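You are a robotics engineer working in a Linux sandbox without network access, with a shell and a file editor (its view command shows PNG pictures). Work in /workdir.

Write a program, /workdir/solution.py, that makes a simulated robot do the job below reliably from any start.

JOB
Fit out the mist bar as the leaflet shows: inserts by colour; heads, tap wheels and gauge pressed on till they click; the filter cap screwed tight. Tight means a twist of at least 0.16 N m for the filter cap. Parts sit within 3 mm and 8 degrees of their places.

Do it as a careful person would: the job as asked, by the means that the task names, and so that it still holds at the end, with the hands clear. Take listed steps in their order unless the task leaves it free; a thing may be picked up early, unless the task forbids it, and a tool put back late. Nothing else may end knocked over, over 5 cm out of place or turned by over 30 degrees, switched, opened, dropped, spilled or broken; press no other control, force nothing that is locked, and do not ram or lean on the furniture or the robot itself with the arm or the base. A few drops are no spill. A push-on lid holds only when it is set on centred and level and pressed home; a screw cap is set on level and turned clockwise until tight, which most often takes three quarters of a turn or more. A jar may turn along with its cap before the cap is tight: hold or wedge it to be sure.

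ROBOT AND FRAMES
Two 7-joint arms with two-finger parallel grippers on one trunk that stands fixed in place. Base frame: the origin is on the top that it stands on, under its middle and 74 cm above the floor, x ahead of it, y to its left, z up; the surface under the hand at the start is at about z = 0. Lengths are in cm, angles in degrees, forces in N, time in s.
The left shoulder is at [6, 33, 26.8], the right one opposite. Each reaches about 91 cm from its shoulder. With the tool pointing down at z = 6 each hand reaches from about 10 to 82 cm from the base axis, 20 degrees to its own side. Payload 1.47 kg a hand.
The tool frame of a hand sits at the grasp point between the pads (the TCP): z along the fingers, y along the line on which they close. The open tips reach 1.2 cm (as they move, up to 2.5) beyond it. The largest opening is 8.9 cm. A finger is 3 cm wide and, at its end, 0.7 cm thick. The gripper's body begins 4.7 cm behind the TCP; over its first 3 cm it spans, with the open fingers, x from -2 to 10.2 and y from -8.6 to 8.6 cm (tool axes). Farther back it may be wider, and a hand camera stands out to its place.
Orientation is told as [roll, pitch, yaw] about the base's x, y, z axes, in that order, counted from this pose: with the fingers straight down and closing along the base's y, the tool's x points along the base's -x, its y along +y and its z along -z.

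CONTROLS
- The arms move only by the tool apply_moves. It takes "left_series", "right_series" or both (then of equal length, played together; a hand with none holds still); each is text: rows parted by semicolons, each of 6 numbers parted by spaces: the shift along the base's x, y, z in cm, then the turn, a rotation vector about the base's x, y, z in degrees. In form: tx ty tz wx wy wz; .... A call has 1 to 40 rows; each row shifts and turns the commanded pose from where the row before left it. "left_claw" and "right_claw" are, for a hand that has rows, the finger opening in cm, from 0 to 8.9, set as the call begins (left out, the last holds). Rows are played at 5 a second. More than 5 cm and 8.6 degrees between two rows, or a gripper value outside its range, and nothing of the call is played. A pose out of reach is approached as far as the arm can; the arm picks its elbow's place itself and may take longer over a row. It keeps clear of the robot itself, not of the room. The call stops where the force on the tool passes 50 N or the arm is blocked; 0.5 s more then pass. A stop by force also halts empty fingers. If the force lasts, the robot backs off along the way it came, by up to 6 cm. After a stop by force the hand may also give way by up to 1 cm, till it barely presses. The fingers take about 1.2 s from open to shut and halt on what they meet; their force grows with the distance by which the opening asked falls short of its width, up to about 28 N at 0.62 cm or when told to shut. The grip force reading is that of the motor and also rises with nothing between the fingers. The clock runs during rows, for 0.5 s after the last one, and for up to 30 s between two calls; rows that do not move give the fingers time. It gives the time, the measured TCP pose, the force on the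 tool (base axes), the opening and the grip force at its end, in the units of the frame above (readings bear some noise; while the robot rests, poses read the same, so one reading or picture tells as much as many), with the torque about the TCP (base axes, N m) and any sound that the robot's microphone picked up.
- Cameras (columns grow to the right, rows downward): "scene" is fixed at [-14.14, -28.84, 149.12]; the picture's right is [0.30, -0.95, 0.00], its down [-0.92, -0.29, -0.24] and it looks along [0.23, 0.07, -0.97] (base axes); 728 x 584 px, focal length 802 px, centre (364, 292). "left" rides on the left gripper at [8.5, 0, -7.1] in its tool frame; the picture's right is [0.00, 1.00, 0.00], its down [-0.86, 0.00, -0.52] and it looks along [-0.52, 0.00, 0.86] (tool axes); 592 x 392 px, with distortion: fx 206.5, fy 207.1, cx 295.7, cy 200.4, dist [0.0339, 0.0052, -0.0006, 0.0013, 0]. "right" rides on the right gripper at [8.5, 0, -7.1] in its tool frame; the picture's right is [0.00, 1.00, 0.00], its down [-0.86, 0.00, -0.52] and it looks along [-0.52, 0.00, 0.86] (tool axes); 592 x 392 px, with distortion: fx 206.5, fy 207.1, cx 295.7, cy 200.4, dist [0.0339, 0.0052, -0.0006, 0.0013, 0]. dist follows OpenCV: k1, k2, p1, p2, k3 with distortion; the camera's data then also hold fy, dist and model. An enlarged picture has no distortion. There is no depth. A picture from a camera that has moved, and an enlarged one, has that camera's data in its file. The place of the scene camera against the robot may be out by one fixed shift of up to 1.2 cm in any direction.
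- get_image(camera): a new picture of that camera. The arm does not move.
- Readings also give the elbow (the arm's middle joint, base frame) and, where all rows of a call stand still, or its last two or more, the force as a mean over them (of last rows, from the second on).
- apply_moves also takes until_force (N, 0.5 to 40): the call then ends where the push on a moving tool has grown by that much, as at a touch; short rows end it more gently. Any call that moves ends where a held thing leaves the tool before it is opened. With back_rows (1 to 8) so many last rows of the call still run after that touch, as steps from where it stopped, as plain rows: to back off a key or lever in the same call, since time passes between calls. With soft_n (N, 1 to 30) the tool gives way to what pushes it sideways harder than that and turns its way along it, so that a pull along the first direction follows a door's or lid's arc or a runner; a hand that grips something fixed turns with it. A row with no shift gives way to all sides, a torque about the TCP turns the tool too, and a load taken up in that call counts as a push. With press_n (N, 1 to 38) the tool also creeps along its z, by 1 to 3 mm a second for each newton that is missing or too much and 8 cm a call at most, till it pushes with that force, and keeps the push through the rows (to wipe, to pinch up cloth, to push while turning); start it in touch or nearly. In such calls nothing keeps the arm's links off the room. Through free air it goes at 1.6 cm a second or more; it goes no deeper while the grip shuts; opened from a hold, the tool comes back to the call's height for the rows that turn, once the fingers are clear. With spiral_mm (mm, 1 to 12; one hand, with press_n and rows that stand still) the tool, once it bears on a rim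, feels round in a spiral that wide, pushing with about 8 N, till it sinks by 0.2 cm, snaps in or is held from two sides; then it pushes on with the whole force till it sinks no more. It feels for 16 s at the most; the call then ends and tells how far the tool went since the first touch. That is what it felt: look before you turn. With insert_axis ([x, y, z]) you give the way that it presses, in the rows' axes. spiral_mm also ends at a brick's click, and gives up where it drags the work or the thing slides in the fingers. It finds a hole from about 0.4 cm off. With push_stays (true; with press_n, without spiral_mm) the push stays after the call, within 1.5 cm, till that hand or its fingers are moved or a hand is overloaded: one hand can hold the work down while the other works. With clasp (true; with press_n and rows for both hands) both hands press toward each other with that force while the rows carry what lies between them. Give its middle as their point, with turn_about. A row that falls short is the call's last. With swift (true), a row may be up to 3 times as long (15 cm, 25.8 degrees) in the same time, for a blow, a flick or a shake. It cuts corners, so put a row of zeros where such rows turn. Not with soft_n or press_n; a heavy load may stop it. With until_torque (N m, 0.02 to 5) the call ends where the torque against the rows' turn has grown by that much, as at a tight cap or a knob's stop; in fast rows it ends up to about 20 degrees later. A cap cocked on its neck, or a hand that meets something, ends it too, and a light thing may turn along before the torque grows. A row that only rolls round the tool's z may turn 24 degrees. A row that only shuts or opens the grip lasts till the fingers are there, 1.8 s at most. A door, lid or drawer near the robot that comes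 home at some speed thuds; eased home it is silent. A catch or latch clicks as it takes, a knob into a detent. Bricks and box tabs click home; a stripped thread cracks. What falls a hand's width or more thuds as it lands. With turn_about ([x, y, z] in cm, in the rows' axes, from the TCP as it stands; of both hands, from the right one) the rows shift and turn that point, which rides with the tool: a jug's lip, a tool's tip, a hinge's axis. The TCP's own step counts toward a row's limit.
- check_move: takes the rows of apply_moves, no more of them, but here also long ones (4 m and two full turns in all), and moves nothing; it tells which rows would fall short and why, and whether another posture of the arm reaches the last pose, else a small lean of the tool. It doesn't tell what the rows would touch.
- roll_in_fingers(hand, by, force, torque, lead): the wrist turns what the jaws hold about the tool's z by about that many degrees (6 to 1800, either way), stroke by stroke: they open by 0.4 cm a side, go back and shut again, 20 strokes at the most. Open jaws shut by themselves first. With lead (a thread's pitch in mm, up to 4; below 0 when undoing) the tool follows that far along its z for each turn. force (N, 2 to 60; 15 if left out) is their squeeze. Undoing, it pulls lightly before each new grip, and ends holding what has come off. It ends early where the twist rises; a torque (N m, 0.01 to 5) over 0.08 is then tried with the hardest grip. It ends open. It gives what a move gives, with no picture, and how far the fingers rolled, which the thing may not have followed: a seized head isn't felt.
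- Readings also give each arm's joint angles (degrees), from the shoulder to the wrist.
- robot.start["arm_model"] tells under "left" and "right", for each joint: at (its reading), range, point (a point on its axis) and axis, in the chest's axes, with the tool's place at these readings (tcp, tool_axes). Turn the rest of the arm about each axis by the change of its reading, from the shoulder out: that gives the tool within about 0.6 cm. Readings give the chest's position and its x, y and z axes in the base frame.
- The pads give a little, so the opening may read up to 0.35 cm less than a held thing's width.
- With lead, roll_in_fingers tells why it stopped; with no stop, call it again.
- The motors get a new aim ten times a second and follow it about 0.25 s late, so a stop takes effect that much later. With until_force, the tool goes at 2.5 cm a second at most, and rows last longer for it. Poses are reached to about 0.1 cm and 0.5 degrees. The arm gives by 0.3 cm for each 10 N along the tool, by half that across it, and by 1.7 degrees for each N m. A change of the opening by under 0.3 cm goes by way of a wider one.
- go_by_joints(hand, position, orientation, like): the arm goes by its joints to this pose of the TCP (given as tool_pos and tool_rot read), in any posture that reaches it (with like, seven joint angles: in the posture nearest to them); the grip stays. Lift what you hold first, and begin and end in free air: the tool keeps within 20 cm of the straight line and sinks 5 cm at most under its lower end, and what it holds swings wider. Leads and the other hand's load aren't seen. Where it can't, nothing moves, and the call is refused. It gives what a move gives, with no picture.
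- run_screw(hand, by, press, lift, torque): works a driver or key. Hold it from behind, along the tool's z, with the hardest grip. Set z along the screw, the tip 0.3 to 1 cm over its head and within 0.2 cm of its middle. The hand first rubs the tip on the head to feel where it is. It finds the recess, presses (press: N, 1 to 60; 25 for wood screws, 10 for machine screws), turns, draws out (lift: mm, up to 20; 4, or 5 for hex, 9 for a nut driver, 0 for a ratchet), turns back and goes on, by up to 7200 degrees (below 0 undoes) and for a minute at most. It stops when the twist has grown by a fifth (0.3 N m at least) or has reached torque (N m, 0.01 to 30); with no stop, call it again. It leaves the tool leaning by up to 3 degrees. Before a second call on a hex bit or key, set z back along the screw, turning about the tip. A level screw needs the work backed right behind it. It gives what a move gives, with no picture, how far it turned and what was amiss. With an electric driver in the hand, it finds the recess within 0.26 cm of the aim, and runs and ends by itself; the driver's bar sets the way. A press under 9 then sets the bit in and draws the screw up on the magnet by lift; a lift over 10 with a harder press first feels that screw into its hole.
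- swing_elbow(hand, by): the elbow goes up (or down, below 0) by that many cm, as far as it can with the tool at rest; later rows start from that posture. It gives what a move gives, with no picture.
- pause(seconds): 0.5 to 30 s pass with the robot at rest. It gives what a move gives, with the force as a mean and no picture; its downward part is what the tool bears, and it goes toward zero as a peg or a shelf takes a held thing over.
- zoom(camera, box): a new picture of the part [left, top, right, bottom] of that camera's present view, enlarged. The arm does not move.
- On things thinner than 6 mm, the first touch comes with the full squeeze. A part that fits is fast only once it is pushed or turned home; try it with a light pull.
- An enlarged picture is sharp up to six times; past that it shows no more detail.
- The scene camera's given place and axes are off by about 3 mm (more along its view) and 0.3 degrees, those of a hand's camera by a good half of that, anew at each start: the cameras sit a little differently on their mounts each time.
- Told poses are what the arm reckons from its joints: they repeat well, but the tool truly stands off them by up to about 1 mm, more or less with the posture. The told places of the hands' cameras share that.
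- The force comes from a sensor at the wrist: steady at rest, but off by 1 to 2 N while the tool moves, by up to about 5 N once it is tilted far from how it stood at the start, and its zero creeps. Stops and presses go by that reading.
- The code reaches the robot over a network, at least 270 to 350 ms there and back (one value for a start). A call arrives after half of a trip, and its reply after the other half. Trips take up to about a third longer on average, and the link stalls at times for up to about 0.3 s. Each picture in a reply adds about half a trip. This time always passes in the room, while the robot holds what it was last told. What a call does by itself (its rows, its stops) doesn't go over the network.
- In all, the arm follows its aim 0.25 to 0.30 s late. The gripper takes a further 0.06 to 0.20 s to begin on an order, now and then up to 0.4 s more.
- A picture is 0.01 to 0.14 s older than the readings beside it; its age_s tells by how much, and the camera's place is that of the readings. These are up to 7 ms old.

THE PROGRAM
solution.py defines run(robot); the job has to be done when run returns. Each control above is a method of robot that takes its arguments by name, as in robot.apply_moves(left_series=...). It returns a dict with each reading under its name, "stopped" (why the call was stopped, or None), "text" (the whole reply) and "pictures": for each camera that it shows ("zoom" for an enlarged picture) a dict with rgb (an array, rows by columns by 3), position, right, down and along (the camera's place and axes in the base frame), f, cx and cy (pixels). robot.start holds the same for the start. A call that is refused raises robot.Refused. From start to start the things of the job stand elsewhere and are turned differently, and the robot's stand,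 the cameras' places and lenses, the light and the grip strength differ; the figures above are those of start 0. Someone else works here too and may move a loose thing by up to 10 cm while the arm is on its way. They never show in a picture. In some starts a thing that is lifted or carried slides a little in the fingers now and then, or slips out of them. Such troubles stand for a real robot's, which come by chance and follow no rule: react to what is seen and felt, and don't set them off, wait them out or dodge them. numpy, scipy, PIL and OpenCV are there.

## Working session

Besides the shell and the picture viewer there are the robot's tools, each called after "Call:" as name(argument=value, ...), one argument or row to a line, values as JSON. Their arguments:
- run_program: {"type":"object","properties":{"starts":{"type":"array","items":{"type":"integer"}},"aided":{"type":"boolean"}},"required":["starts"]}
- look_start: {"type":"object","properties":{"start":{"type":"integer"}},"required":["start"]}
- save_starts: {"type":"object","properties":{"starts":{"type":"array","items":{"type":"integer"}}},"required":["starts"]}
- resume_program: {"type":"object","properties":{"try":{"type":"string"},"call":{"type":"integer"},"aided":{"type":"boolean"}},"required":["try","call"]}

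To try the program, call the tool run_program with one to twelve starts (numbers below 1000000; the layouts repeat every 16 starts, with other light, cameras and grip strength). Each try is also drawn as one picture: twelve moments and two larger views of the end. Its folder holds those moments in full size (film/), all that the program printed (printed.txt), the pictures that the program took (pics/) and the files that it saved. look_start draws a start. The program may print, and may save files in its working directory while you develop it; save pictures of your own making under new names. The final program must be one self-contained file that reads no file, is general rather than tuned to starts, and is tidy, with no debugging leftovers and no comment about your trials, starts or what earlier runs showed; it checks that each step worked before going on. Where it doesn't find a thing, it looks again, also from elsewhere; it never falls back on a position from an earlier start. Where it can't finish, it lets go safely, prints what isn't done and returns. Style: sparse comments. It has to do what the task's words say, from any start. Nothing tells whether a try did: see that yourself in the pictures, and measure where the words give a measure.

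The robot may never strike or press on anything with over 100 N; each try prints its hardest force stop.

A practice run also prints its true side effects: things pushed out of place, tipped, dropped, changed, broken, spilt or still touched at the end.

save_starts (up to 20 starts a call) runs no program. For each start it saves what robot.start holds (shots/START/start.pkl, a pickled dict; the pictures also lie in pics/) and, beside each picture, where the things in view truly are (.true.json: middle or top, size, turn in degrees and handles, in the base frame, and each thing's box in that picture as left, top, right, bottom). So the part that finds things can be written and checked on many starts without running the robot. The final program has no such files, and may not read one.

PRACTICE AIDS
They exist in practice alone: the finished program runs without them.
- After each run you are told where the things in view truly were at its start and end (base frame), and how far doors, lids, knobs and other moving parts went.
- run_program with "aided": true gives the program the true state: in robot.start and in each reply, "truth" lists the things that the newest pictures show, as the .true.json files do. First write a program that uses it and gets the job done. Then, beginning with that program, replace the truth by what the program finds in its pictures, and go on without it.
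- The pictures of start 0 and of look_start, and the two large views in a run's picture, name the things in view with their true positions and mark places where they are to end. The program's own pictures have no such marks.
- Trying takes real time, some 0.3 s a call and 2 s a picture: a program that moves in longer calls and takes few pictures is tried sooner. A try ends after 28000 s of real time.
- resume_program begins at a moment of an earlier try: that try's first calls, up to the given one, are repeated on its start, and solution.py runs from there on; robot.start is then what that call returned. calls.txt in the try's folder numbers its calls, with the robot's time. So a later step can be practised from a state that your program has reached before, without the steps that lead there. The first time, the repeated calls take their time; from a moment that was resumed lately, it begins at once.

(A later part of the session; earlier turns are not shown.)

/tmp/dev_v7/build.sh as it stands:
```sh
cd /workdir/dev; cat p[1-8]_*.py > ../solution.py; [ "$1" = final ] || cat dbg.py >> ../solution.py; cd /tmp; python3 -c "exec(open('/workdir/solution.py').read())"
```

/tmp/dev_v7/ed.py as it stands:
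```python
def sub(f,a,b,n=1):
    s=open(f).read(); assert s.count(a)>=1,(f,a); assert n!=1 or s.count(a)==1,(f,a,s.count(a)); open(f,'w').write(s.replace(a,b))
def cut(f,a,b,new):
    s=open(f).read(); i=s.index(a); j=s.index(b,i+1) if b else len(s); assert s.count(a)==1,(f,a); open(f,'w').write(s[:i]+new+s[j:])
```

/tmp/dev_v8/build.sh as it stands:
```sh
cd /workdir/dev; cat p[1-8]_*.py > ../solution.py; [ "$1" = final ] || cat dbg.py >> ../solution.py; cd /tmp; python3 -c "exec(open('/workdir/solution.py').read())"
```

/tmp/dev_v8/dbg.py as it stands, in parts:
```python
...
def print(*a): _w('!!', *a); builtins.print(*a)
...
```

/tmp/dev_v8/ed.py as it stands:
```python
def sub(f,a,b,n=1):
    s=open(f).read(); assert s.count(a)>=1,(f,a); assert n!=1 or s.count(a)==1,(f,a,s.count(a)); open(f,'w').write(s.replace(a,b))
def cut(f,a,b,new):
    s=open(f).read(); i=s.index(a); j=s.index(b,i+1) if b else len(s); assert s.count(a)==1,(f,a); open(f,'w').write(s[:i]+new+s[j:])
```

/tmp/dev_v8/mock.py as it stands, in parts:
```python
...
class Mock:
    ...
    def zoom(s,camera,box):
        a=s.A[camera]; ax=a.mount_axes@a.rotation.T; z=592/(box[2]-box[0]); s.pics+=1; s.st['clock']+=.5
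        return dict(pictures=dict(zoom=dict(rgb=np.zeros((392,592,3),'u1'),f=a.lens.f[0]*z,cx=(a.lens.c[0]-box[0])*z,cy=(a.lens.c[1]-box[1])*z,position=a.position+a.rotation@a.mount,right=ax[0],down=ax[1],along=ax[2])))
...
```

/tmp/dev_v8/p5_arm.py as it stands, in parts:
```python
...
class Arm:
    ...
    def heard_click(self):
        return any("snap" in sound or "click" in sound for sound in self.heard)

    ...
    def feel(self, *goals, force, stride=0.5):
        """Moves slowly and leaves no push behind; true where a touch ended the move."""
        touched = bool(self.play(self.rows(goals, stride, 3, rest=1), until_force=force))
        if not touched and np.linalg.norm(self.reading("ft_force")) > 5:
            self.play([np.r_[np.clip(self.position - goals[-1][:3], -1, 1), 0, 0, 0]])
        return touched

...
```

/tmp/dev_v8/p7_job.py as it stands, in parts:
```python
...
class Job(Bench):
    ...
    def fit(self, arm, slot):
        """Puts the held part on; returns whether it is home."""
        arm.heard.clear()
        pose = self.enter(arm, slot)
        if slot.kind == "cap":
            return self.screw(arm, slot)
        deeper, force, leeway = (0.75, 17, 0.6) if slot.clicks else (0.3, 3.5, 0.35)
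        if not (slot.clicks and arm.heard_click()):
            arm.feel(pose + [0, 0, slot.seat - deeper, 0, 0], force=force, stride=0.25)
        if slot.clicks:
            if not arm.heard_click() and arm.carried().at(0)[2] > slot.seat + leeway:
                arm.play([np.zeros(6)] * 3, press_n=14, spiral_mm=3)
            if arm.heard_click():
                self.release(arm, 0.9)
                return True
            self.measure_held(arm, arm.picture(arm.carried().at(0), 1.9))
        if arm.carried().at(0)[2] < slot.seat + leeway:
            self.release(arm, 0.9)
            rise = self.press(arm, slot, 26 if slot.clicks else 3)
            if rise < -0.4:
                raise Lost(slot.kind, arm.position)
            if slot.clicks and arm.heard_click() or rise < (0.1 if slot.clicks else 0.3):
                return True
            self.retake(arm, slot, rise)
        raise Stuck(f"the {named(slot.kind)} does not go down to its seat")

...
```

```bash
cd /workdir/dev; python - <<'E'
from ed import sub
sub('p7_job.py', '''        if not (slot.clicks and arm.heard_click()):
            arm.feel(pose + [0, 0, slot.seat - deeper, 0, 0], force=force, stride=0.25)
''', '''        arm.feel(pose + [0, 0, slot.seat - deeper, 0, 0], force=force, stride=0.25)
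''')
E
cd ..; sh dev/build.sh; python - <<'E'
from PIL import Image
import glob
ims=[Image.open(sorted(glob.glob(f'runs/029_start{k}/film/*'))[-1]) for k in (129,136)]
print([i.size for i in ims])
m=Image.new('RGB',(sum(i.size[0] for i in ims),ims[0].size[1]))
x=0
for im in ims: m.paste(im,(x,0)); x+=im.size[0]
m.save('/tmp/m.png')
E
```

```text
[(640, 400), (640, 400)]
```

View /tmp/m.png

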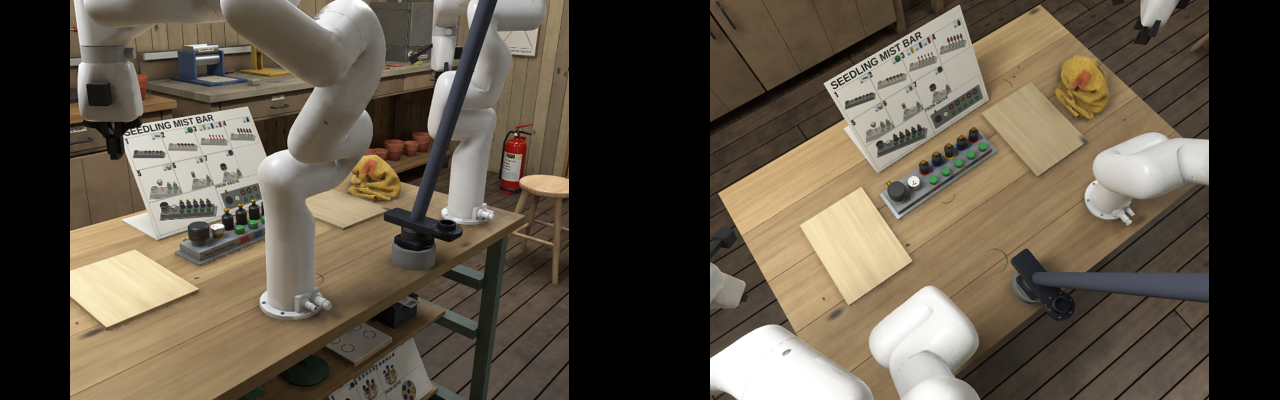

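```bash
cd /workdir; python - <<'E'
from PIL import Image
import glob
fs=sorted(glob.glob('runs/029_start129/pics/*.png'))
print(len(fs), fs[-14:])
fs=[f for f in fs if 'zoom' in f][-12:]
m=Image.new('RGB',(4*400,3*265))
for i,f in enumerate(fs): m.paste(Image.open(f).resize((400,265)),(i%4*400,i//4*265))
m.save('/tmp/m.png')
E
```

```text
87 ['runs/029_start129/pics/394_zoom.png', 'runs/029_start129/pics/400_zoom.png', 'runs/029_start129/pics/410_zoom.png', 'runs/029_start129/pics/413_zoom.png', 'runs/029_start129/pics/419_zoom.png', 'runs/029_start129/pics/426_zoom.png', 'runs/029_start129/pics/429_zoom.png', 'runs/029_start129/pics/434_zoom.png', 'runs/029_start129/pics/445_zoom.png', 'runs/029_start129/pics/448_zoom.png', 'runs/029_start129/pics/453_zoom.png', 'runs/029_start129/pics/458_zoom.png', 'runs/029_start129/pics/462_zoom.png', 'runs/029_start129/pics/467_zoom.png']
```

View /tmp/m.png

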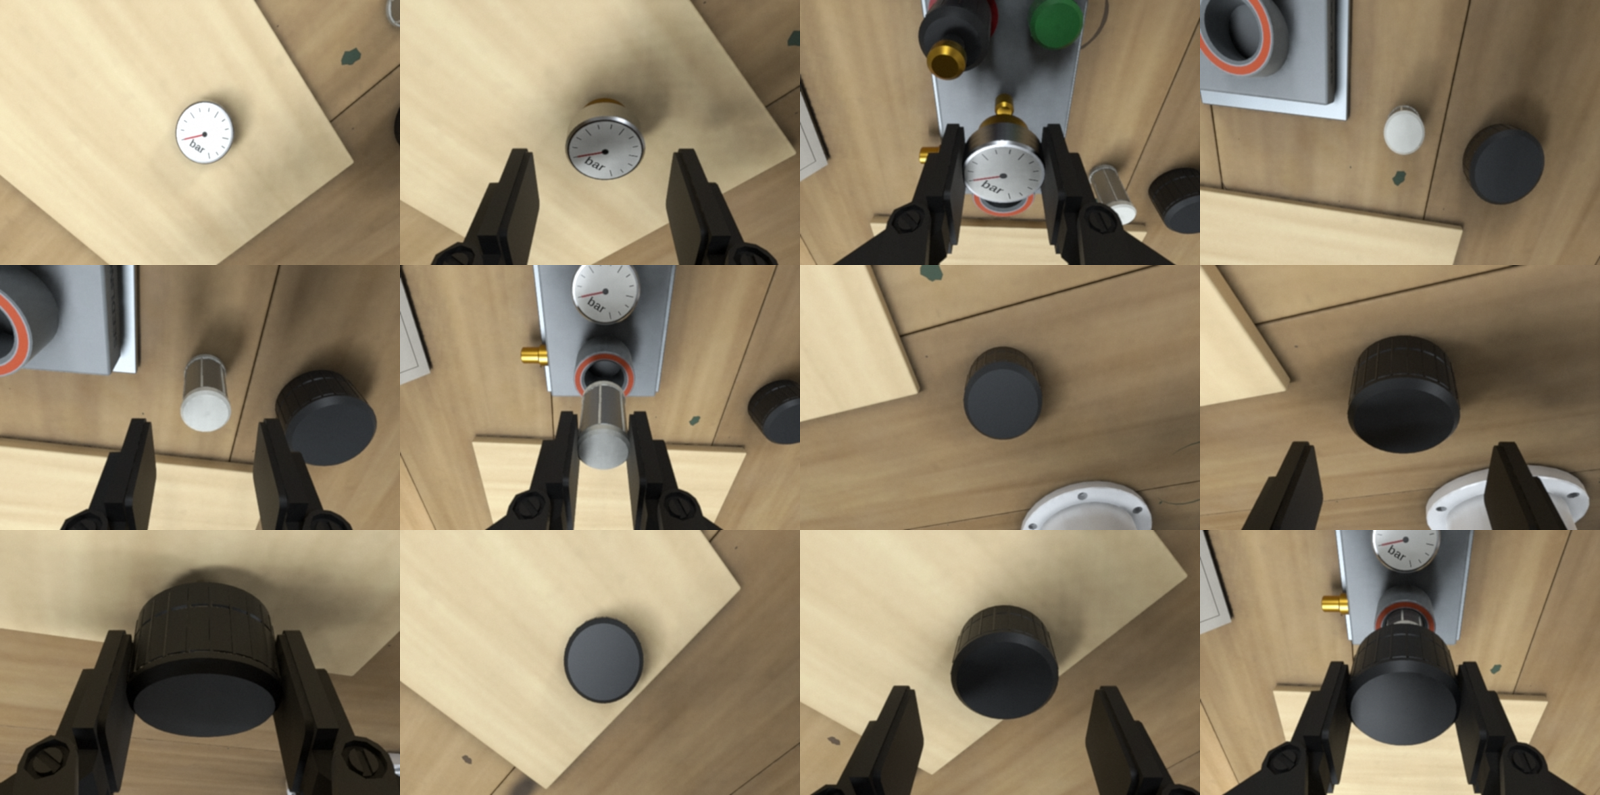

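```bash
cd /workdir; python - <<'E'
from PIL import Image
import glob
fs=sorted(glob.glob('runs/029_start129/pics/*zoom.png'))[-32:-12]
m=Image.new('RGB',(5*300,4*199))
for i,f in enumerate(fs): m.paste(Image.open(f).resize((300,199)),(i%5*300,i//5*199))
m.save('/tmp/m.png')
E
```

```text
(no output)
```

View /tmp/m.png

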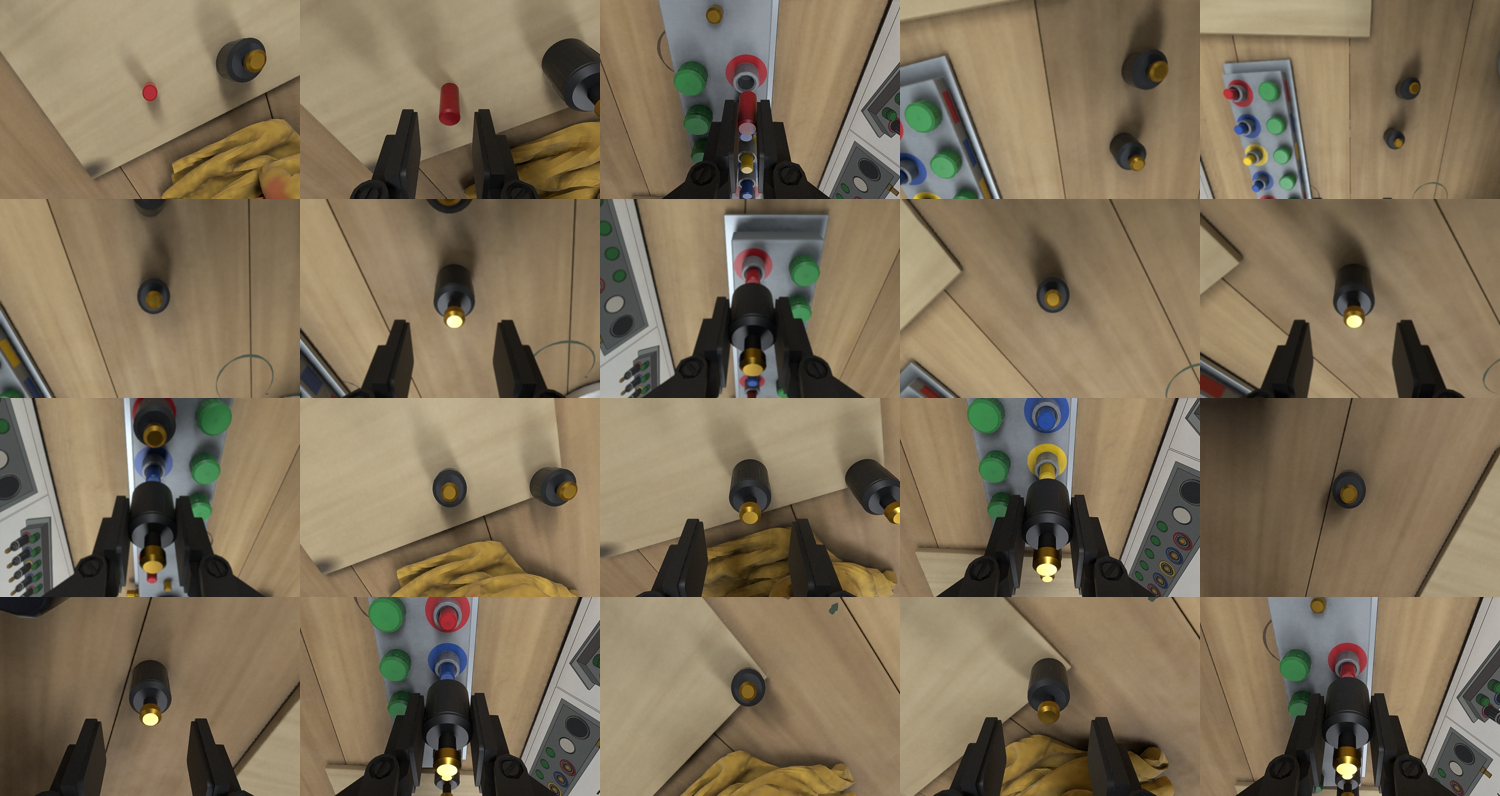

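Call:
run_program(
  starts=[132,136,137,138,140,141,144,147,149,152,155,158],
)

```text
start 132: the program ran to its end; ended at 969 s after 463 calls; force stops 0; side effects: none; picture: runs/030_start132/film.png
truly, at the start (base frame, cm): mist bar middle [41.2, 19.7, 2.8], turned -86.0 degrees; red flow insert middle [11.9, -2.4, 1.5], turned 125.0 degrees; blue flow insert middle [28.4, -6.4, 2.4], turned 75.0 degrees; yellow flow insert middle [24.2, -2.7, 2.4], turned 61.0 degrees; blue flow insert middle [24.8, -25.7, 1.5], turned 102.0 degrees; red flow insert middle [35.6, -14.1, 2.4], turned -41.0 degrees; filter screen middle [28.8, 31.8, 2.1], turned -60.0 degrees; mist head middle [20.3, 10.3, 2.7], turned -102.0 degrees; tap wheel middle [24.5, 63.7, 1.2], turned 0.0 degrees; mist head middle [41.7, -7.2, 3.6], turned 5.0 degrees; tap wheel middle [54.5, 42.6, 0.9], turned 145.0 degrees; mist head middle [48.9, -20.6, 3.6], turned 7.0 degrees; tap wheel middle [49.8, 57.1, 1.8], turned 152.0 degrees; mist head middle [52.9, -11.9, 1.4], turned 89.0 degrees; tap wheel middle [8.0, 59.5, 0.9], turned 123.0 degrees; mist head middle [32.1, -19.7, 3.6], turned 103.0 degrees
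truly, at the end (base frame, cm): mist bar middle [41.1, 19.7, 2.8], turned -86.0 degrees; filter screen middle [39.5, 33.6, 5.1], turned -51.0 degrees; mist head middle [43.3, 10.3, 5.7], turned -71.0 degrees; tap wheel middle [37.9, 23.1, 3.9], turned 153.0 degrees; mist head middle [43.6, 5.9, 5.7], turned 18.0 degrees; tap wheel middle [39.2, 5.6, 3.9], turned 94.0 degrees; mist head middle [42.9, 14.7, 5.7], turned 41.0 degrees; tap wheel middle [38.9, 9.9, 3.9], turned 82.0 degrees; mist head middle [42.3, 23.6, 5.8], turned 34.0 degrees; tap wheel middle [38.6, 14.3, 3.9], turned 14.0 degrees; mist head middle [42.6, 19.1, 5.8], turned 129.0 degrees; tap wheel middle [38.2, 18.7, 3.9], turned -43.0 degrees; filter cap middle [39.5, 33.6, 6.2], turned -111.0 degrees; pressure gauge middle [39.9, 28.3, 4.4], turned 92.0 degrees; filter and tap board middle [36.5, 51.5, 0.5], turned -90.0 degrees; yellow painting shirt middle [38.9, -33.0, 3.3], its own corners (two of the hem, then the upper outer ends) [[30.5, -33.9, 0.2], [37.5, -32.6, 0.1], [43.4, -42.7, 0.1], [32.9, -25.6, 0.1]], the middle of its top edge [47.6, -35.6, 0.2], 21% lying open
the right arm stopped on its way
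the head is not where it should be

start 136: the program ran to its end; ended at 2449 s after 5051 calls; force stops 0; side effects: none; picture: runs/030_start136/film.png
truly, at the start (base frame, cm): mist bar middle [41.8, 0.5, 2.8], turned -89.0 degrees; red flow insert middle [14.8, -34.8, 1.5], turned -4.0 degrees; blue flow insert middle [32.1, -9.4, 1.5], turned 4.0 degrees; yellow flow insert middle [25.5, -28.8, 2.4], turned 85.0 degrees; blue flow insert middle [26.5, -45.3, 1.5], turned 24.0 degrees; red flow insert middle [32.0, -30.8, 2.4], turned -70.0 degrees; filter screen middle [21.0, 7.1, 2.1], turned -3.0 degrees; mist head middle [30.3, -37.8, 3.6], turned -112.0 degrees; tap wheel middle [38.2, 48.6, 0.9], turned -115.0 degrees; mist head middle [22.7, -1.1, 2.7], turned 114.0 degrees; tap wheel middle [47.0, 41.2, 1.8], turned -6.0 degrees; mist head middle [27.6, -7.1, 2.7], turned -132.0 degrees; tap wheel middle [17.8, 42.7, 0.9], turned -35.0 degrees; mist head middle [19.8, -23.5, 2.7], turned 179.0 degrees; tap wheel middle [38.7, 37.5, 1.8], turned -82.0 degrees; mist head middle [12.7, -25.4, 2.7], turned -146.0 degrees
truly, at the end (base frame, cm): mist bar middle [41.7, 0.5, 2.8], turned -89.0 degrees; red flow insert middle [14.7, -34.5, 1.5], turned -9.0 degrees; blue flow insert middle [43.3, -9.1, 4.5], turned -37.0 degrees; yellow flow insert middle [43.3, -4.6, 4.5], turned 103.0 degrees; blue flow insert middle [43.3, -0.3, 4.5], turned 129.0 degrees; red flow insert middle [43.4, -13.4, 4.5], turned -44.0 degrees; filter screen middle [21.0, 7.1, 2.1], turned -3.0 degrees; mist head middle [30.3, -37.8, 3.6], turned -112.0 degrees; tap wheel middle [38.8, -0.3, 3.9], turned 175.0 degrees; mist head middle [22.7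, -1.1, 2.7], turned 114.0 degrees; tap wheel middle [38.9, -4.7, 3.9], turned -62.0 degrees; mist head middle [27.6, -7.1, 2.7], turned -132.0 degrees; tap wheel middle [38.8, 4.1, 3.9], turned -133.0 degrees; mist head middle [19.8, -23.5, 2.7], turned 179.0 degrees; tap wheel middle [38.9, -9.1, 3.9], turned -103.0 degrees; mist head middle [12.7, -25.4, 2.7], turned -146.0 degrees
f the way
there is no free spot to set a part down
there is no free spot to set a part down
there is no free spot to set a part down
there is no free spot to set a part down
there is no free spot to set a part down
there is no free spot to set a part down
the right arm cannot get out of the way
there is no free spot to set a part down
there is no free spot to set a part down
the right arm cannot get out of the way
there is no free spot to set a part down
there is no free spot to set a part down
there is no free spot to set a part down
there is no free spot to set a part down
there is no free spot to set a part down
there is no free spot to set a part down
the right arm cannot get out of the way
there is no free spot to set a part down
there is no free spot to set a part down
the right arm cannot get out of the way
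there is no free spot to set a part down
there is no free spot to set a part down
there is no free spot to set a part down
there is no free spot to set a part down
there is no free spot to set a part down
there is no free spot to set a part down
the right arm cannot get out of the way
there is no free spot to set a part down
there is no free spot to set a part down
the right arm cannot get out of the way
there is no free spot to set a part down
there is no free spot to set a part down
there is no free spot to set a part down
there is no free spot to set a part down
there is no free spot to set a part down
there is no free spot to set a part down
the right arm cannot get out of the way
there is no free spot to set a part down
there is no free spot to set a part down
the right arm cannot get out of the way
there is no free spot to set a part down
there is no free spot to set a part down
there is no free spot to set a part down
there is no free spot to set a part down
there is no free spot to set a part down
there is no free spot to set a part down
the right arm cannot get out of the way
Not done: the red insert 17.6 cm along the bar from the first socket
Not done: the head 0.0 cm along the bar from the first socket
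Not done: the head 4.4 cm along the bar from the first socket
Not done: the head 8.8 cm along the bar from the first socket
Not done: the head 13.2 cm along the bar from the first socket
Not done: the head 17.6 cm along the bar from the first socket
Not done: the gauge 22.6 cm along the bar from the first socket
Not done: the screen 28.0 cm along the bar from the first socket
Not done: the cap 28.0 cm along the bar from the first socket

start 137: the program ran to its end; ended at 894 s after 433 calls; force stops 0; side effects: none; picture: runs/030_start137/film.png
truly, at the start (base frame, cm): mist bar middle [41.4, 0.8, 2.8], turned -95.0 degrees; blue flow insert middle [36.6, -27.5, 2.4], turned -72.0 degrees; yellow flow insert middle [22.9, -29.9, 2.4], turned -127.0 degrees; blue flow insert middle [22.8, -38.3, 2.4], turned -113.0 degrees; red flow insert middle [27.4, -31.6, 2.4], turned -145.0 degrees; filter screen middle [34.2, 34.7, 3.0], turned -173.0 degrees; mist head middle [26.3, -13.1, 2.7], turned 157.0 degrees; tap wheel middle [31.3, 48.5, 0.9], turned -105.0 degrees; mist head middle [18.2, -5.4, 2.7], turned -177.0 degrees; tap wheel middle [28.4, -4.4, 0.9], turned -34.0 degrees; mist head middle [35.7, -21.4, 3.6], turned 120.0 degrees; tap wheel middle [39.1, 33.8, 1.8], turned 179.0 degrees; mist head middle [13.9, -44.6, 2.7], turned 96.0 degrees; tap wheel middle [40.4, 28.5, 1.8], turned -16.0 degrees; mist head middle [24.4, -24.7, 3.6], turned -86.0 degrees; tap wheel middle [20.7, 17.7, 0.9], turned -32.0 degrees
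truly, at the end (base frame, cm): mist bar middle [41.4, 0.8, 2.8], turned -95.0 degrees; filter screen middle [42.0, 14.8, 5.1], turned 134.0 degrees; mist head middle [42.0, -8.9, 5.7], turned 156.0 degrees; tap wheel middle [38.8, 4.6, 3.9], turned -171.0 degrees; mist head middle [42.4, -4.5, 5.7], turned 157.0 degrees; tap wheel middle [37.3, -12.9, 3.9], turned -61.0 degrees; mist head middle [41.6, -13.3, 5.7], turned 124.0 degrees; tap wheel middle [38.4, 0.2, 3.9], turned 143.0 degrees; mist head middle [43.2, 4.3, 5.7], turned 148.0 degrees; tap wheel middle [38.0, -4.1, 3.9], turned -47.0 degrees; mist head middle [42.8, -0.1, 5.7], turned -85.0 degrees; tap wheel middle [37.6, -8.5, 3.9], turned -66.0 degrees; filter cap middle [42.0, 14.8, 6.2], turned -94.0 degrees; pressure gauge middle [41.5, 9.4, 4.4], turned 29.0 degrees; yellow painting shirt middle [38.9, -53.0, 3.3], its own corners (two of the hem, then the upper outer ends) [[30.5, -53.9, 0.2], [37.5, -52.6, 0.1], [43.4, -62.7, 0.1], [32.9, -45.6, 0.1]], the middle of its top edge [47.7, -55.6, 0.2], 21% lying open; filter and tap board middle [36.5, 31.5, 0.5], turned -90.0 degrees

start 138: the program ran to its end; ended at 871 s after 416 calls; force stops 0; side effects: none; picture: runs/030_start138/film.png
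truly, at the start (base frame, cm): mist bar middle [36.4, -3.9, 2.8], turned -89.0 degrees; red flow insert middle [24.8, -40.6, 2.4], turned -118.0 degrees; blue flow insert middle [26.9, -27.6, 2.4], turned -147.0 degrees; yellow flow insert middle [26.3, -21.4, 1.5], turned 161.0 degrees; blue flow insert middle [23.8, -49.5, 1.5], turned -172.0 degrees; red flow insert middle [26.5, -36.5, 2.4], turned -113.0 degrees; filter screen middle [5.2, 19.0, 2.1], turned -175.0 degrees; mist head middle [19.9, -5.6, 2.7], turned -70.0 degrees; tap wheel middle [26.9, 10.8, 0.9], turned -8.0 degrees; mist head middle [48.7, -45.9, 2.7], turned 155.0 degrees; mist head middle [52.6, -34.6, 2.7], turned 92.0 degrees; tap wheel middle [38.3, 36.4, 1.8], turned -2.0 degrees; mist head middle [21.2, -31.6, 3.6], turned 65.0 degrees; tap wheel middle [46.8, 23.5, 0.9], turned 9.0 degrees; mist head middle [17.2, -19.2, 2.7], turned -66.0 degrees; tap wheel middle [31.5, 25.1, 1.8], turned 21.0 degrees
truly, at the end (base frame, cm): mist bar middle [36.3, -3.9, 2.8], turned -89.0 degrees; filter screen middle [35.5, 10.2, 5.1], turned -168.0 degrees; mist head middle [38.0, -13.5, 5.7], turned -102.0 degrees; tap wheel middle [33.6, -13.5, 3.9], turned -79.0 degrees; mist head middle [37.8, -0.3, 5.7], turned -137.0 degrees; tap wheel middle [33.7, -17.9, 3.9], turned 137.0 degrees; mist head middle [37.8, -4.6, 5.7], turned 139.0 degrees; tap wheel middle [33.4, -0.3, 3.9], turned -51.0 degrees; mist head middle [37.9, -9.0, 5.7], turned 95.0 degrees; tap wheel middle [33.4, -4.7, 3.9], turned -38.0 degrees; mist head middle [38.1, -17.9, 5.7], turned -116.0 degrees; tap wheel middle [33.5, -9.1, 3.9], turned -20.0 degrees; filter cap middle [35.5, 10.1, 6.2], turned 175.0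 degrees; pressure gauge middle [35.6, 4.7, 4.4], turned 30.0 degrees; yellow painting shirt middle [33.9, -58.0, 3.2], its own corners (two of the hem, then the upper outer ends) [[25.5, -58.9, 0.2], [32.5, -57.6, 0.1], [38.4, -67.7, 0.1], [27.9, -50.6, 0.1]], the middle of its top edge [42.7, -60.6, 0.2], 21% lying open; mist head board middle [31.5, -36.5, 0.5], turned -90.0 degrees

start 140: the program ran to its end; ended at 885 s after 429 calls; force stops 0; side effects: none; picture: runs/030_start140/film.png
truly, at the start (base frame, cm): mist bar middle [39.3, 9.5, 2.8], turned -86.0 degrees; blue flow insert middle [33.2, -13.3, 2.4], turned 22.0 degrees; yellow flow insert middle [22.3, -10.5, 1.5], turned -126.0 degrees; blue flow insert middle [27.4, -25.5, 2.4], turned -117.0 degrees; red flow insert middle [33.1, -21.5, 2.4], turned -90.0 degrees; filter screen middle [65.6, 28.7, 2.1], turned 64.0 degrees; mist head middle [60.0, -22.8, 2.7], turned 178.0 degrees; tap wheel middle [28.0, 22.4, 0.9], turned -108.0 degrees; mist head middle [48.0, -19.2, 3.6], turned 124.0 degrees; tap wheel middle [18.4, 32.4, 0.9], turned 117.0 degrees; mist head middle [13.5, -23.2, 2.7], turned 159.0 degrees; tap wheel middle [26.8, 54.4, 0.9], turned 24.0 degrees; mist head middle [24.0, 3.7, 2.7], turned -135.0 degrees; tap wheel middle [31.9, 37.7, 1.8], turned 96.0 degrees; mist head middle [15.4, -13.6, 2.7], turned -64.0 degrees; tap wheel middle [26.8, 40.3, 1.8], turned 17.0 degrees
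truly, at the end (base frame, cm): mist bar middle [39.3, 9.5, 2.8], turned -86.0 degrees; filter screen middle [37.8, 23.4, 5.1], turned 42.0 degrees; mist head middle [40.8, 8.8, 5.7], turned -131.0 degrees; tap wheel middle [37.4, -4.7, 3.9], turned -133.0 degrees; mist head middle [41.8, -4.3, 5.7], turned 140.0 degrees; tap wheel middle [36.5, 8.5, 3.9], turned 79.0 degrees; mist head middle [40.5, 13.2, 5.7], turned 140.0 degrees; tap wheel middle [36.1, 12.9, 3.9], turned -64.0 degrees; mist head middle [41.5, 0.0, 5.7], turned -117.0 degrees; tap wheel middle [37.1, -0.3, 3.9], turned 47.0 degrees; mist head middle [41.2, 4.4, 5.7], turned -74.0 degrees; tap wheel middle [36.8, 4.1, 3.9], turned -42.0 degrees; filter cap middle [37.7, 23.4, 6.2], turned 158.0 degrees; pressure gauge middle [38.1, 18.0, 4.4], turned 157.0 degrees; yellow painting shirt middle [38.9, -43.0, 3.3], its own corners (two of the hem, then the upper outer ends) [[30.5, -43.9, 0.2], [37.5, -42.6, 0.1], [43.4, -52.7, 0.1], [32.9, -35.6, 0.1]], the middle of its top edge [47.6, -45.6, 0.2], 21% lying open; filter and tap board middle [36.8, 40.2, 0.5], turned -91.0 degrees

start 141: the program ran to its end; ended at 1007 s after 489 calls; force stops 0; side effects: none; picture: runs/030_start141/film.png
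truly, at the start (base frame, cm): mist bar middle [42.3, 10.4, 2.8], turned -95.0 degrees; red flow insert middle [30.5, -20.2, 2.4], turned 9.0 degrees; blue flow insert middle [37.3, -13.1, 2.4], turned -115.0 degrees; yellow flow insert middle [32.3, -10.0, 1.5], turned -131.0 degrees; blue flow insert middle [29.2, -30.5, 2.4], turned -119.0 degrees; red flow insert middle [35.3, -20.1, 2.4], turned -5.0 degrees; filter screen middle [31.3, 26.2, 2.1], turned 98.0 degrees; mist head middle [54.5, -24.5, 1.4], turned -95.0 degrees; tap wheel middle [51.9, 38.3, 1.2], turned 87.0 degrees; mist head middle [28.6, 1.8, 2.7], turned -61.0 degrees; tap wheel middle [16.8, 19.8, 0.9], turned -87.0 degrees; tap wheel middle [17.7, 35.3, 0.9], turned 15.0 degrees; mist head middle [22.5, 0.0, 2.7], turned 93.0 degrees; tap wheel middle [18.8, 40.5, 0.9], turned -122.0 degrees; mist head middle [25.0, -11.7, 3.6], turned -64.0 degrees; tap wheel middle [29.0, 37.5, 1.8], turned -44.0 degrees
truly, at the end (base frame, cm): mist bar middle [42.3, 10.4, 2.8], turned -95.0 degrees; filter screen middle [43.0, 24.4, 5.1], turned 93.0 degrees; mist head middle [44.1, 13.9, 5.7], turned -139.0 degrees; tap wheel middle [39.7, 14.3, 3.9], turned -121.0 degrees; mist head middle [42.5, -3.7, 5.7], turned -44.0 degrees; tap wheel middle [38.2, -3.3, 3.9], turned -56.0 degrees; mist head middle [43.7, 9.5, 5.7], turned 157.0 degrees; tap wheel middle [38.9, 5.5, 3.9], turned 0.0 degrees; mist head middle [42.9, 0.7, 5.7], turned 122.0 degrees; tap wheel middle [39.3, 9.9, 3.9], turned 173.0 degrees; mist head middle [43.4, 5.3, 5.8], turned -93.0 degrees; tap wheel middle [38.6, 1.1, 3.9], turned -106.0 degrees; filter cap middle [43.0, 24.4, 6.2], turned -25.0 degrees; pressure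 gauge middle [42.5, 19.1, 4.4], turned -107.0 degrees; yellow painting shirt middle [38.9, -43.0, 3.3], its own corners (two of the hem, then the upper outer ends) [[30.5, -44.0, 0.2], [37.5, -42.6, 0.1], [43.4, -52.8, 0.1], [32.9, -35.6, 0.1]], the middle of its top edge [47.6, -45.6, 0.2], 21% lying open; filter and tap board middle [36.5, 41.5, 0.5], turned -90.0 degrees
the head does not go down to its seat

start 144: the program ran to its end; ended at 1025 s after 506 calls; force stops 0; side effects: none; picture: runs/030_start144/film.png
truly, at the start (base frame, cm): mist bar middle [38.8, -9.2, 2.8], turned -97.0 degrees; red flow insert middle [14.0, -45.0, 1.5], turned 55.0 degrees; blue flow insert middle [35.6, -37.2, 2.4], turned -95.0 degrees; yellow flow insert middle [20.8, -20.5, 1.5], turned 127.0 degrees; blue flow insert middle [15.2, -49.8, 1.5], turned 44.0 degrees; red flow insert middle [35.9, -46.0, 2.4], turned -55.0 degrees; mist head middle [56.4, -50.1, 1.4], turned -140.0 degrees; tap wheel middle [31.2, 34.8, 0.9], turned -14.0 degrees; mist head middle [46.5, -33.0, 3.6], turned -150.0 degrees; tap wheel middle [36.4, 22.0, 1.8], turned 41.0 degrees; mist head middle [30.2, -45.6, 3.6], turned -17.0 degrees; tap wheel middle [24.7, -9.2, 0.9], turned -120.0 degrees; mist head middle [19.4, -15.6, 2.7], turned 15.0 degrees; tap wheel middle [45.1, 20.1, 1.8], turned -22.0 degrees; mist head middle [19.6, -39.6, 1.4], turned 88.0 degrees; filter cap middle [52.9, 21.2, 2.2], turned 40.0 degrees
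truly, at the end (base frame, cm): mist bar middle [38.7, -9.2, 2.8], turned -97.0 degrees; filter screen middle [39.9, 4.7, 5.1], turned 35.0 degrees; mist head middle [40.6, -5.8, 5.7], turned -68.0 degrees; tap wheel middle [36.3, -5.3, 3.9], turned -70.0 degrees; mist head middle [38.5, -23.3, 5.7], turned -127.0 degrees; tap wheel middle [35.7, -9.6, 3.9], turned 9.0 degrees; mist head middle [39.6, -14.6, 5.7], turned 37.0 degrees; tap wheel middle [34.1, -22.8, 3.9], turned -101.0 degrees; mist head middle [39.0, -18.9, 5.7], turned -15.0 degrees; tap wheel middle [35.2, -14.0, 3.9], turned -54.0 degrees; mist head middle [40.1, -10.2, 5.7], turned 107.0 degrees; tap wheel middle [34.7, -18.4, 3.9], turned -164.0 degrees; filter cap middle [39.8, 4.8, 6.2], turned -151.0 degrees; pressure gauge middle [39.2, -0.6, 4.4], turned 34.0 degrees; yellow painting shirt middle [38.9, -63.0, 3.3], its own corners (two of the hem, then the upper outer ends) [[30.5, -64.0, 0.2], [37.5, -62.6, 0.1], [43.4, -72.8, 0.1], [32.9, -55.6, 0.1]], the middle of its top edge [47.6, -65.6, 0.2], 21% lying open; mist head board middle [36.5, -41.5, 0.5], turned -90.0 degrees
the wheel is not where it should be
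the cap does not rest as it seemed to

start 147: the program ran to its end; ended at 948 s after 445 calls; force stops 0; side effects: none; picture: runs/030_start147/film.png
truly, at the start (base frame, cm): mist bar middle [40.0, 5.0, 2.8], turned -90.0 degrees; red flow insert middle [26.7, -29.6, 2.4], turned -132.0 degrees; blue flow insert middle [32.9, -15.1, 1.5], turned 28.0 degrees; yellow flow insert middle [13.0, -18.7, 1.5], turned 72.0 degrees; blue flow insert middle [17.7, -33.0, 1.5], turned -150.0 degrees; red flow insert middle [37.0, -30.6, 2.4], turned -171.0 degrees; filter screen middle [48.9, 23.3, 2.1], turned -3.0 degrees; mist head middle [27.9, -39.2, 1.4], turned 1.0 degrees; tap wheel middle [30.4, 13.9, 0.9], turned 22.0 degrees; mist head middle [21.1, 10.7, 2.7], turned -173.0 degrees; tap wheel middle [49.2, 42.5, 1.8], turned -75.0 degrees; mist head middle [24.3, 4.5, 2.7], turned -101.0 degrees; tap wheel middle [32.9, 40.8, 1.8], turned -100.0 degrees; mist head middle [27.9, -18.5, 3.6], turned 66.0 degrees; tap wheel middle [56.7, 26.2, 0.9], turned 46.0 degrees; mist head middle [29.6, -2.8, 2.7], turned 154.0 degrees
truly, at the end (base frame, cm): mist bar middle [40.0, 5.0, 2.8], turned -90.0 degrees; filter screen middle [39.4, 19.0, 5.1], turned -20.0 degrees; mist head middle [41.5, 8.6, 5.7], turned 123.0 degrees; tap wheel middle [37.1, -9.0, 3.9], turned 30.0 degrees; mist head middle [41.5, 4.2, 5.7], turned -162.0 degrees; tap wheel middle [37.1, 8.6, 3.9], turned -133.0 degrees; mist head middle [41.5, -4.6, 5.7], turned -88.0 degrees; tap wheel middle [37.1, 4.2, 3.9], turned -161.0 degrees; mist head middle [41.5, -0.2, 5.7], turned 78.0 degrees; tap wheel middle [37.1, -4.6, 3.9], turned -126.0 degrees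; mist head middle [41.5, -9.0, 5.7], turned 133.0 degrees; tap wheel middle [37.1, -0.2, 3.9], turned -64.0 degrees; filter cap middle [39.4, 19.0, 6.2], turned -86.0 degrees; pressure gauge middle [39.4, 13.6, 4.4], turned 167.0 degrees; yellow painting shirt middle [38.9, -48.0, 3.2], its own corners (two of the hem, then the upper outer ends) [[30.5, -49.0, 0.2], [37.5, -47.6, 0.1], [43.4, -57.8, 0.1], [32.9, -40.6, 0.1]], the middle of its top edge [47.6, -50.6, 0.2], 21% lying open; filter and tap board middle [36.5, 36.5, 0.5], turned -90.0 degrees

start 149: the program ran to its end; ended at 886 s after 406 calls; force stops 0; side effects: none; picture: runs/030_start149/film.png
truly, at the start (base frame, cm): mist bar middle [42.2, -8.9, 2.8], turned -85.0 degrees; red flow insert middle [19.8, -48.2, 1.5], turned -60.0 degrees; blue flow insert middle [30.1, -35.4, 2.4], turned -15.0 degrees; yellow flow insert middle [16.7, -31.9, 1.5], turned 8.0 degrees; blue flow insert middle [25.9, -55.7, 1.5], turned 159.0 degrees; red flow insert middle [30.4, -43.2, 2.4], turned -148.0 degrees; filter screen middle [30.0, -16.0, 2.1], turned -133.0 degrees; mist head middle [16.8, -36.6, 2.7], turned -133.0 degrees; mist head middle [39.3, -51.3, 3.6], turned -26.0 degrees; mist head middle [24.5, -48.6, 3.6], turned 24.0 degrees; tap wheel middle [33.1, 41.8, 0.9], turned -152.0 degrees; mist head middle [54.5, -42.3, 2.7], turned -60.0 degrees; tap wheel middle [23.7, -4.4, 0.9], turned 41.0 degrees; mist head middle [46.2, -32.0, 3.6], turned 31.0 degrees; tap wheel middle [28.9, 6.1, 0.9], turned 159.0 degrees; filter cap middle [55.7, 14.0, 1.6], turned 18.0 degrees
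truly, at the end (base frame, cm): mist bar middle [42.1, -8.9, 2.8], turned -85.0 degrees; filter screen middle [40.1, 5.0, 5.1], turned -118.0 degrees; mist head middle [44.1, -14.0, 5.7], turned -66.0 degrees; tap wheel middle [39.3, -10.0, 3.9], turned 106.0 degrees; mist head middle [43.6, -9.6, 5.7], turned 23.0 degrees; tap wheel middle [39.7, -14.4, 3.9], turned 9.0 degrees; mist head middle [43.2, -5.2, 5.7], turned 100.0 degrees; tap wheel middle [38.8, -5.6, 3.9], turned 135.0 degrees; mist head middle [44.5, -18.4, 5.7], turned -59.0 degrees; tap wheel middle [40.5, -23.2, 3.9], turned 3.0 degrees; mist head middle [44.9, -22.7, 5.7], turned 50.0 degrees; tap wheel middle [40.1, -18.8, 3.9], turned -175.0 degrees; filter cap middle [40.1, 4.9, 6.2], turned -38.0 degrees; pressure gauge middle [40.7, -0.4, 4.4], turned 22.0 degrees; yellow painting shirt middle [38.9, -63.0, 3.3], its own corners (two of the hem, then the upper outer ends) [[30.5, -63.9, 0.2], [37.5, -62.6, 0.1], [43.4, -72.7, 0.1], [32.9, -55.6, 0.1]], the middle of its top edge [47.7, -65.6, 0.2], 21% lying open; mist head board middle [36.5, -41.5, 0.5], turned -90.0 degrees

start 152: the program ran to its end; ended at 2485 s after 5029 calls; force stops 0; side effects: none; picture: runs/030_start152/film.png
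truly, at the start (base frame, cm): mist bar middle [41.8, 0.5, 2.8], turned -89.0 degrees; red flow insert middle [14.8, -34.8, 1.5], turned -4.0 degrees; blue flow insert middle [32.1, -9.4, 1.5], turned 4.0 degrees; yellow flow insert middle [25.5, -28.8, 2.4], turned 85.0 degrees; blue flow insert middle [26.5, -45.3, 1.5], turned 24.0 degrees; red flow insert middle [32.0, -30.8, 2.4], turned -70.0 degrees; filter screen middle [21.0, 7.1, 2.1], turned -3.0 degrees; mist head middle [30.3, -37.8, 3.6], turned -112.0 degrees; tap wheel middle [38.2, 48.6, 0.9], turned -115.0 degrees; mist head middle [22.7, -1.1, 2.7], turned 114.0 degrees; tap wheel middle [47.0, 41.2, 1.8], turned -6.0 degrees; mist head middle [27.6, -7.1, 2.7], turned -132.0 degrees; tap wheel middle [17.8, 42.7, 0.9], turned -35.0 degrees; mist head middle [19.8, -23.5, 2.7], turned 179.0 degrees; tap wheel middle [38.7, 37.5, 1.8], turned -82.0 degrees; mist head middle [12.7, -25.4, 2.7], turned -146.0 degrees
truly, at the end (base frame, cm): mist bar middle [41.7, 0.5, 2.8], turned -89.0 degrees; red flow insert middle [14.9, -34.7, 1.5], turned -7.0 degrees; blue flow insert middle [43.3, -9.0, 4.5], turned -8.0 degrees; yellow flow insert middle [43.3, -4.6, 4.5], turned 103.0 degrees; blue flow insert middle [43.3, -0.2, 4.5], turned -19.0 degrees; red flow insert middle [43.4, -13.4, 4.5], turned -44.0 degrees; filter screen middle [21.0, 7.1, 2.1], turned -3.0 degrees; mist head middle [30.3, -37.8, 3.6], turned -112.0 degrees; tap wheel middle [38.8, -0.3, 3.9], turned 174.0 degrees; mist head middle [22.7, -1.1, 2.7], turned 114.0 degrees; tap wheel middle [38.9, -4.7, 3.9], turned -62.0 degrees; mist head middle [27.6, -7.1, 2.7], turned -132.0 degrees; tap wheel middle [38.8, 4.1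, 3.9], turned -104.0 degrees; mist head middle [19.8, -23.5, 2.7], turned 179.0 degrees; tap wheel middle [38.9, -9.1, 3.9], turned -149.0 degrees; mist head middle [12.7, -25.4, 2.7], turned -146.0 degrees
f the way
there is no free spot to set a part down
there is no free spot to set a part down
there is no free spot to set a part down
there is no free spot to set a part down
there is no free spot to set a part down
there is no free spot to set a part down
the right arm cannot get out of the way
there is no free spot to set a part down
there is no free spot to set a part down
the right arm cannot get out of the way
there is no free spot to set a part down
there is no free spot to set a part down
there is no free spot to set a part down
there is no free spot to set a part down
there is no free spot to set a part down
there is no free spot to set a part down
the right arm cannot get out of the way
there is no free spot to set a part down
there is no free spot to set a part down
the right arm cannot get out of the way
there is no free spot to set a part down
there is no free spot to set a part down
there is no free spot to set a part down
there is no free spot to set a part down
there is no free spot to set a part down
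there is no free spot to set a part down
the right arm cannot get out of the way
there is no free spot to set a part down
there is no free spot to set a part down
the right arm cannot get out of the way
there is no free spot to set a part down
there is no free spot to set a part down
there is no free spot to set a part down
there is no free spot to set a part down
there is no free spot to set a part down
there is no free spot to set a part down
the right arm cannot get out of the way
there is no free spot to set a part down
there is no free spot to set a part down
the right arm cannot get out of the way
there is no free spot to set a part down
there is no free spot to set a part down
there is no free spot to set a part down
there is no free spot to set a part down
there is no free spot to set a part down
there is no free spot to set a part down
the right arm cannot get out of the way
Not done: the red insert 17.6 cm along the bar from the first socket
Not done: the head 0.0 cm along the bar from the first socket
Not done: the head 4.4 cm along the bar from the first socket
Not done: the head 8.8 cm along the bar from the first socket
Not done: the head 13.2 cm along the bar from the first socket
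Not done: the head 17.6 cm along the bar from the first socket
Not done: the gauge 22.6 cm along the bar from the first socket
Not done: the screen 28.0 cm along the bar from the first socket
Not done: the cap 28.0 cm along the bar from the first socket

start 155: the program ran to its end; ended at 1009 s after 479 calls; force stops 0; side effects: none; picture: runs/030_start155/film.png
truly, at the start (base frame, cm): mist bar middle [40.0, 10.0, 2.8], turned -90.0 degrees; red flow insert middle [21.1, -19.2, 0.6], turned 84.0 degrees; blue flow insert middle [34.4, -10.6, 1.5], turned -131.0 degrees; red flow insert middle [28.1, -18.6, 2.4], turned -90.0 degrees; filter screen middle [29.7, 2.2, 2.1], turned -123.0 degrees; mist head middle [26.3, -6.8, 2.7], turned 146.0 degrees; tap wheel middle [17.6, 31.4, 0.9], turned -38.0 degrees; mist head middle [23.1, -14.3, 3.6], turned -86.0 degrees; tap wheel middle [28.0, 23.4, 0.9], turned 123.0 degrees; mist head middle [53.0, -28.2, 1.4], turned 88.0 degrees; tap wheel middle [18.2, 37.4, 0.9], turned -107.0 degrees; mist head middle [21.3, 3.2, 2.7], turned -142.0 degrees; tap wheel middle [37.1, 31.2, 1.3], turned -31.0 degrees; mist head middle [26.3, -26.5, 3.6], turned -40.0 degrees; tap wheel middle [48.7, 19.1, 0.9], turned -168.0 degrees; filter cap middle [45.4, 53.3, 2.5], turned -12.0 degrees
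truly, at the end (base frame, cm): mist bar middle [40.0, 10.0, 2.8], turned -90.0 degrees; filter screen middle [39.4, 24.0, 5.1], turned -85.0 degrees; mist head middle [41.5, -4.0, 5.7], turned 139.0 degrees; tap wheel middle [37.1, 9.2, 3.9], turned 46.0 degrees; mist head middle [41.5, 4.8, 5.7], turned -89.0 degrees; tap wheel middle [37.1, 0.4, 3.9], turned 104.0 degrees; mist head middle [41.5, 13.7, 5.8], turned -158.0 degrees; tap wheel middle [37.1, 13.6, 3.9], turned -157.0 degrees; mist head middle [41.5, 0.4, 5.7], turned -125.0 degrees; tap wheel middle [37.1, 4.8, 3.9], turned -92.0 degrees; mist head middle [41.5, 9.2, 5.7], turned -13.0 degrees; tap wheel middle [37.1, -4.0, 3.9], turned 146.0 degrees; filter cap middle [39.4, 24.0, 6.2], turned -48.0 degrees; pressure gauge middle [39.4, 18.6, 4.4], turned 53.0 degrees; yellow painting shirt middle [38.9, -43.0, 3.3], its own corners (two of the hem, then the upper outer ends) [[30.5, -44.0, 0.2], [37.5, -42.6, 0.1], [43.4, -52.8, 0.1], [32.9, -35.6, 0.1]], the middle of its top edge [47.6, -45.6, 0.2], 21% lying open; filter and tap board middle [38.8, 42.7, 0.5], turned -81.0 degrees
the right arm stopped on its way

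start 158: the program ran to its end; ended at 1055 s after 512 calls; force stops 0; side effects: none; picture: runs/030_start158/film.png
truly, at the start (base frame, cm): mist bar middle [42.0, -4.7, 2.8], turned -86.0 degrees; red flow insert middle [29.1, -37.4, 2.4], turned -45.0 degrees; blue flow insert middle [25.6, -14.6, 1.5], turned -67.0 degrees; yellow flow insert middle [12.5, -27.1, 1.5], turned -52.0 degrees; blue flow insert middle [18.7, -35.5, 1.5], turned 158.0 degrees; red flow insert middle [33.1, -36.5, 2.4], turned -90.0 degrees; filter screen middle [27.1, -10.2, 2.1], turned 47.0 degrees; mist head middle [30.7, -27.4, 3.6], turned 110.0 degrees; tap wheel middle [16.3, 30.7, 0.9], turned 96.0 degrees; mist head middle [53.1, -40.6, 1.4], turned 89.0 degrees; tap wheel middle [26.8, 22.8, 1.8], turned -90.0 degrees; mist head middle [16.3, -40.5, 2.7], turned -17.0 degrees; tap wheel middle [57.8, 21.6, 0.9], turned -56.0 degrees; mist head middle [12.6, -48.4, 2.7], turned -114.0 degrees; tap wheel middle [32.1, -2.3, 0.9], turned 90.0 degrees; mist head middle [54.4, -36.3, 1.4], turned 93.0 degrees
truly, at the end (base frame, cm): mist bar middle [41.8, -4.6, 2.8], turned -85.0 degrees; blue flow insert middle [44.1, -14.0, 4.5], turned -89.0 degrees; filter screen middle [40.0, 9.3, 5.1], turned 50.0 degrees; mist head middle [44.5, -18.4, 5.7], turned 117.0 degrees; tap wheel middle [38.6, -1.3, 3.9], turned 38.0 degrees; mist head middle [43.0, -0.9, 5.7], turned 28.0 degrees; tap wheel middle [39.4, -10.0, 3.9], turned -120.0 degrees; mist head middle [44.1, -14.0, 5.7], turned 24.0 degrees; tap wheel middle [39.0, -5.6, 3.9], turned -144.0 degrees; mist head middle [43.7, -9.7, 5.7], turned -56.0 degrees; tap wheel middle [40.1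, -18.8, 3.9], turned 76.0 degrees; mist head middle [43.4, -5.3, 5.7], turned 143.0 degrees; tap wheel middle [39.7, -14.4, 3.9], turned 27.0 degrees; filter cap middle [40.0, 9.3, 6.2], turned 62.0 degrees; pressure gauge middle [40.5, 3.9, 4.4], turned -54.0 degrees; yellow painting shirt middle [38.9, -58.0, 3.3], its own corners (two of the hem, then the upper outer ends) [[30.5, -58.9, 0.2], [37.5, -57.6, 0.1], [43.4, -67.7, 0.1], [32.9, -50.6, 0.1]], the middle of its top edge [47.7, -60.6, 0.2], 21% lying open
the head is not where it should be
```

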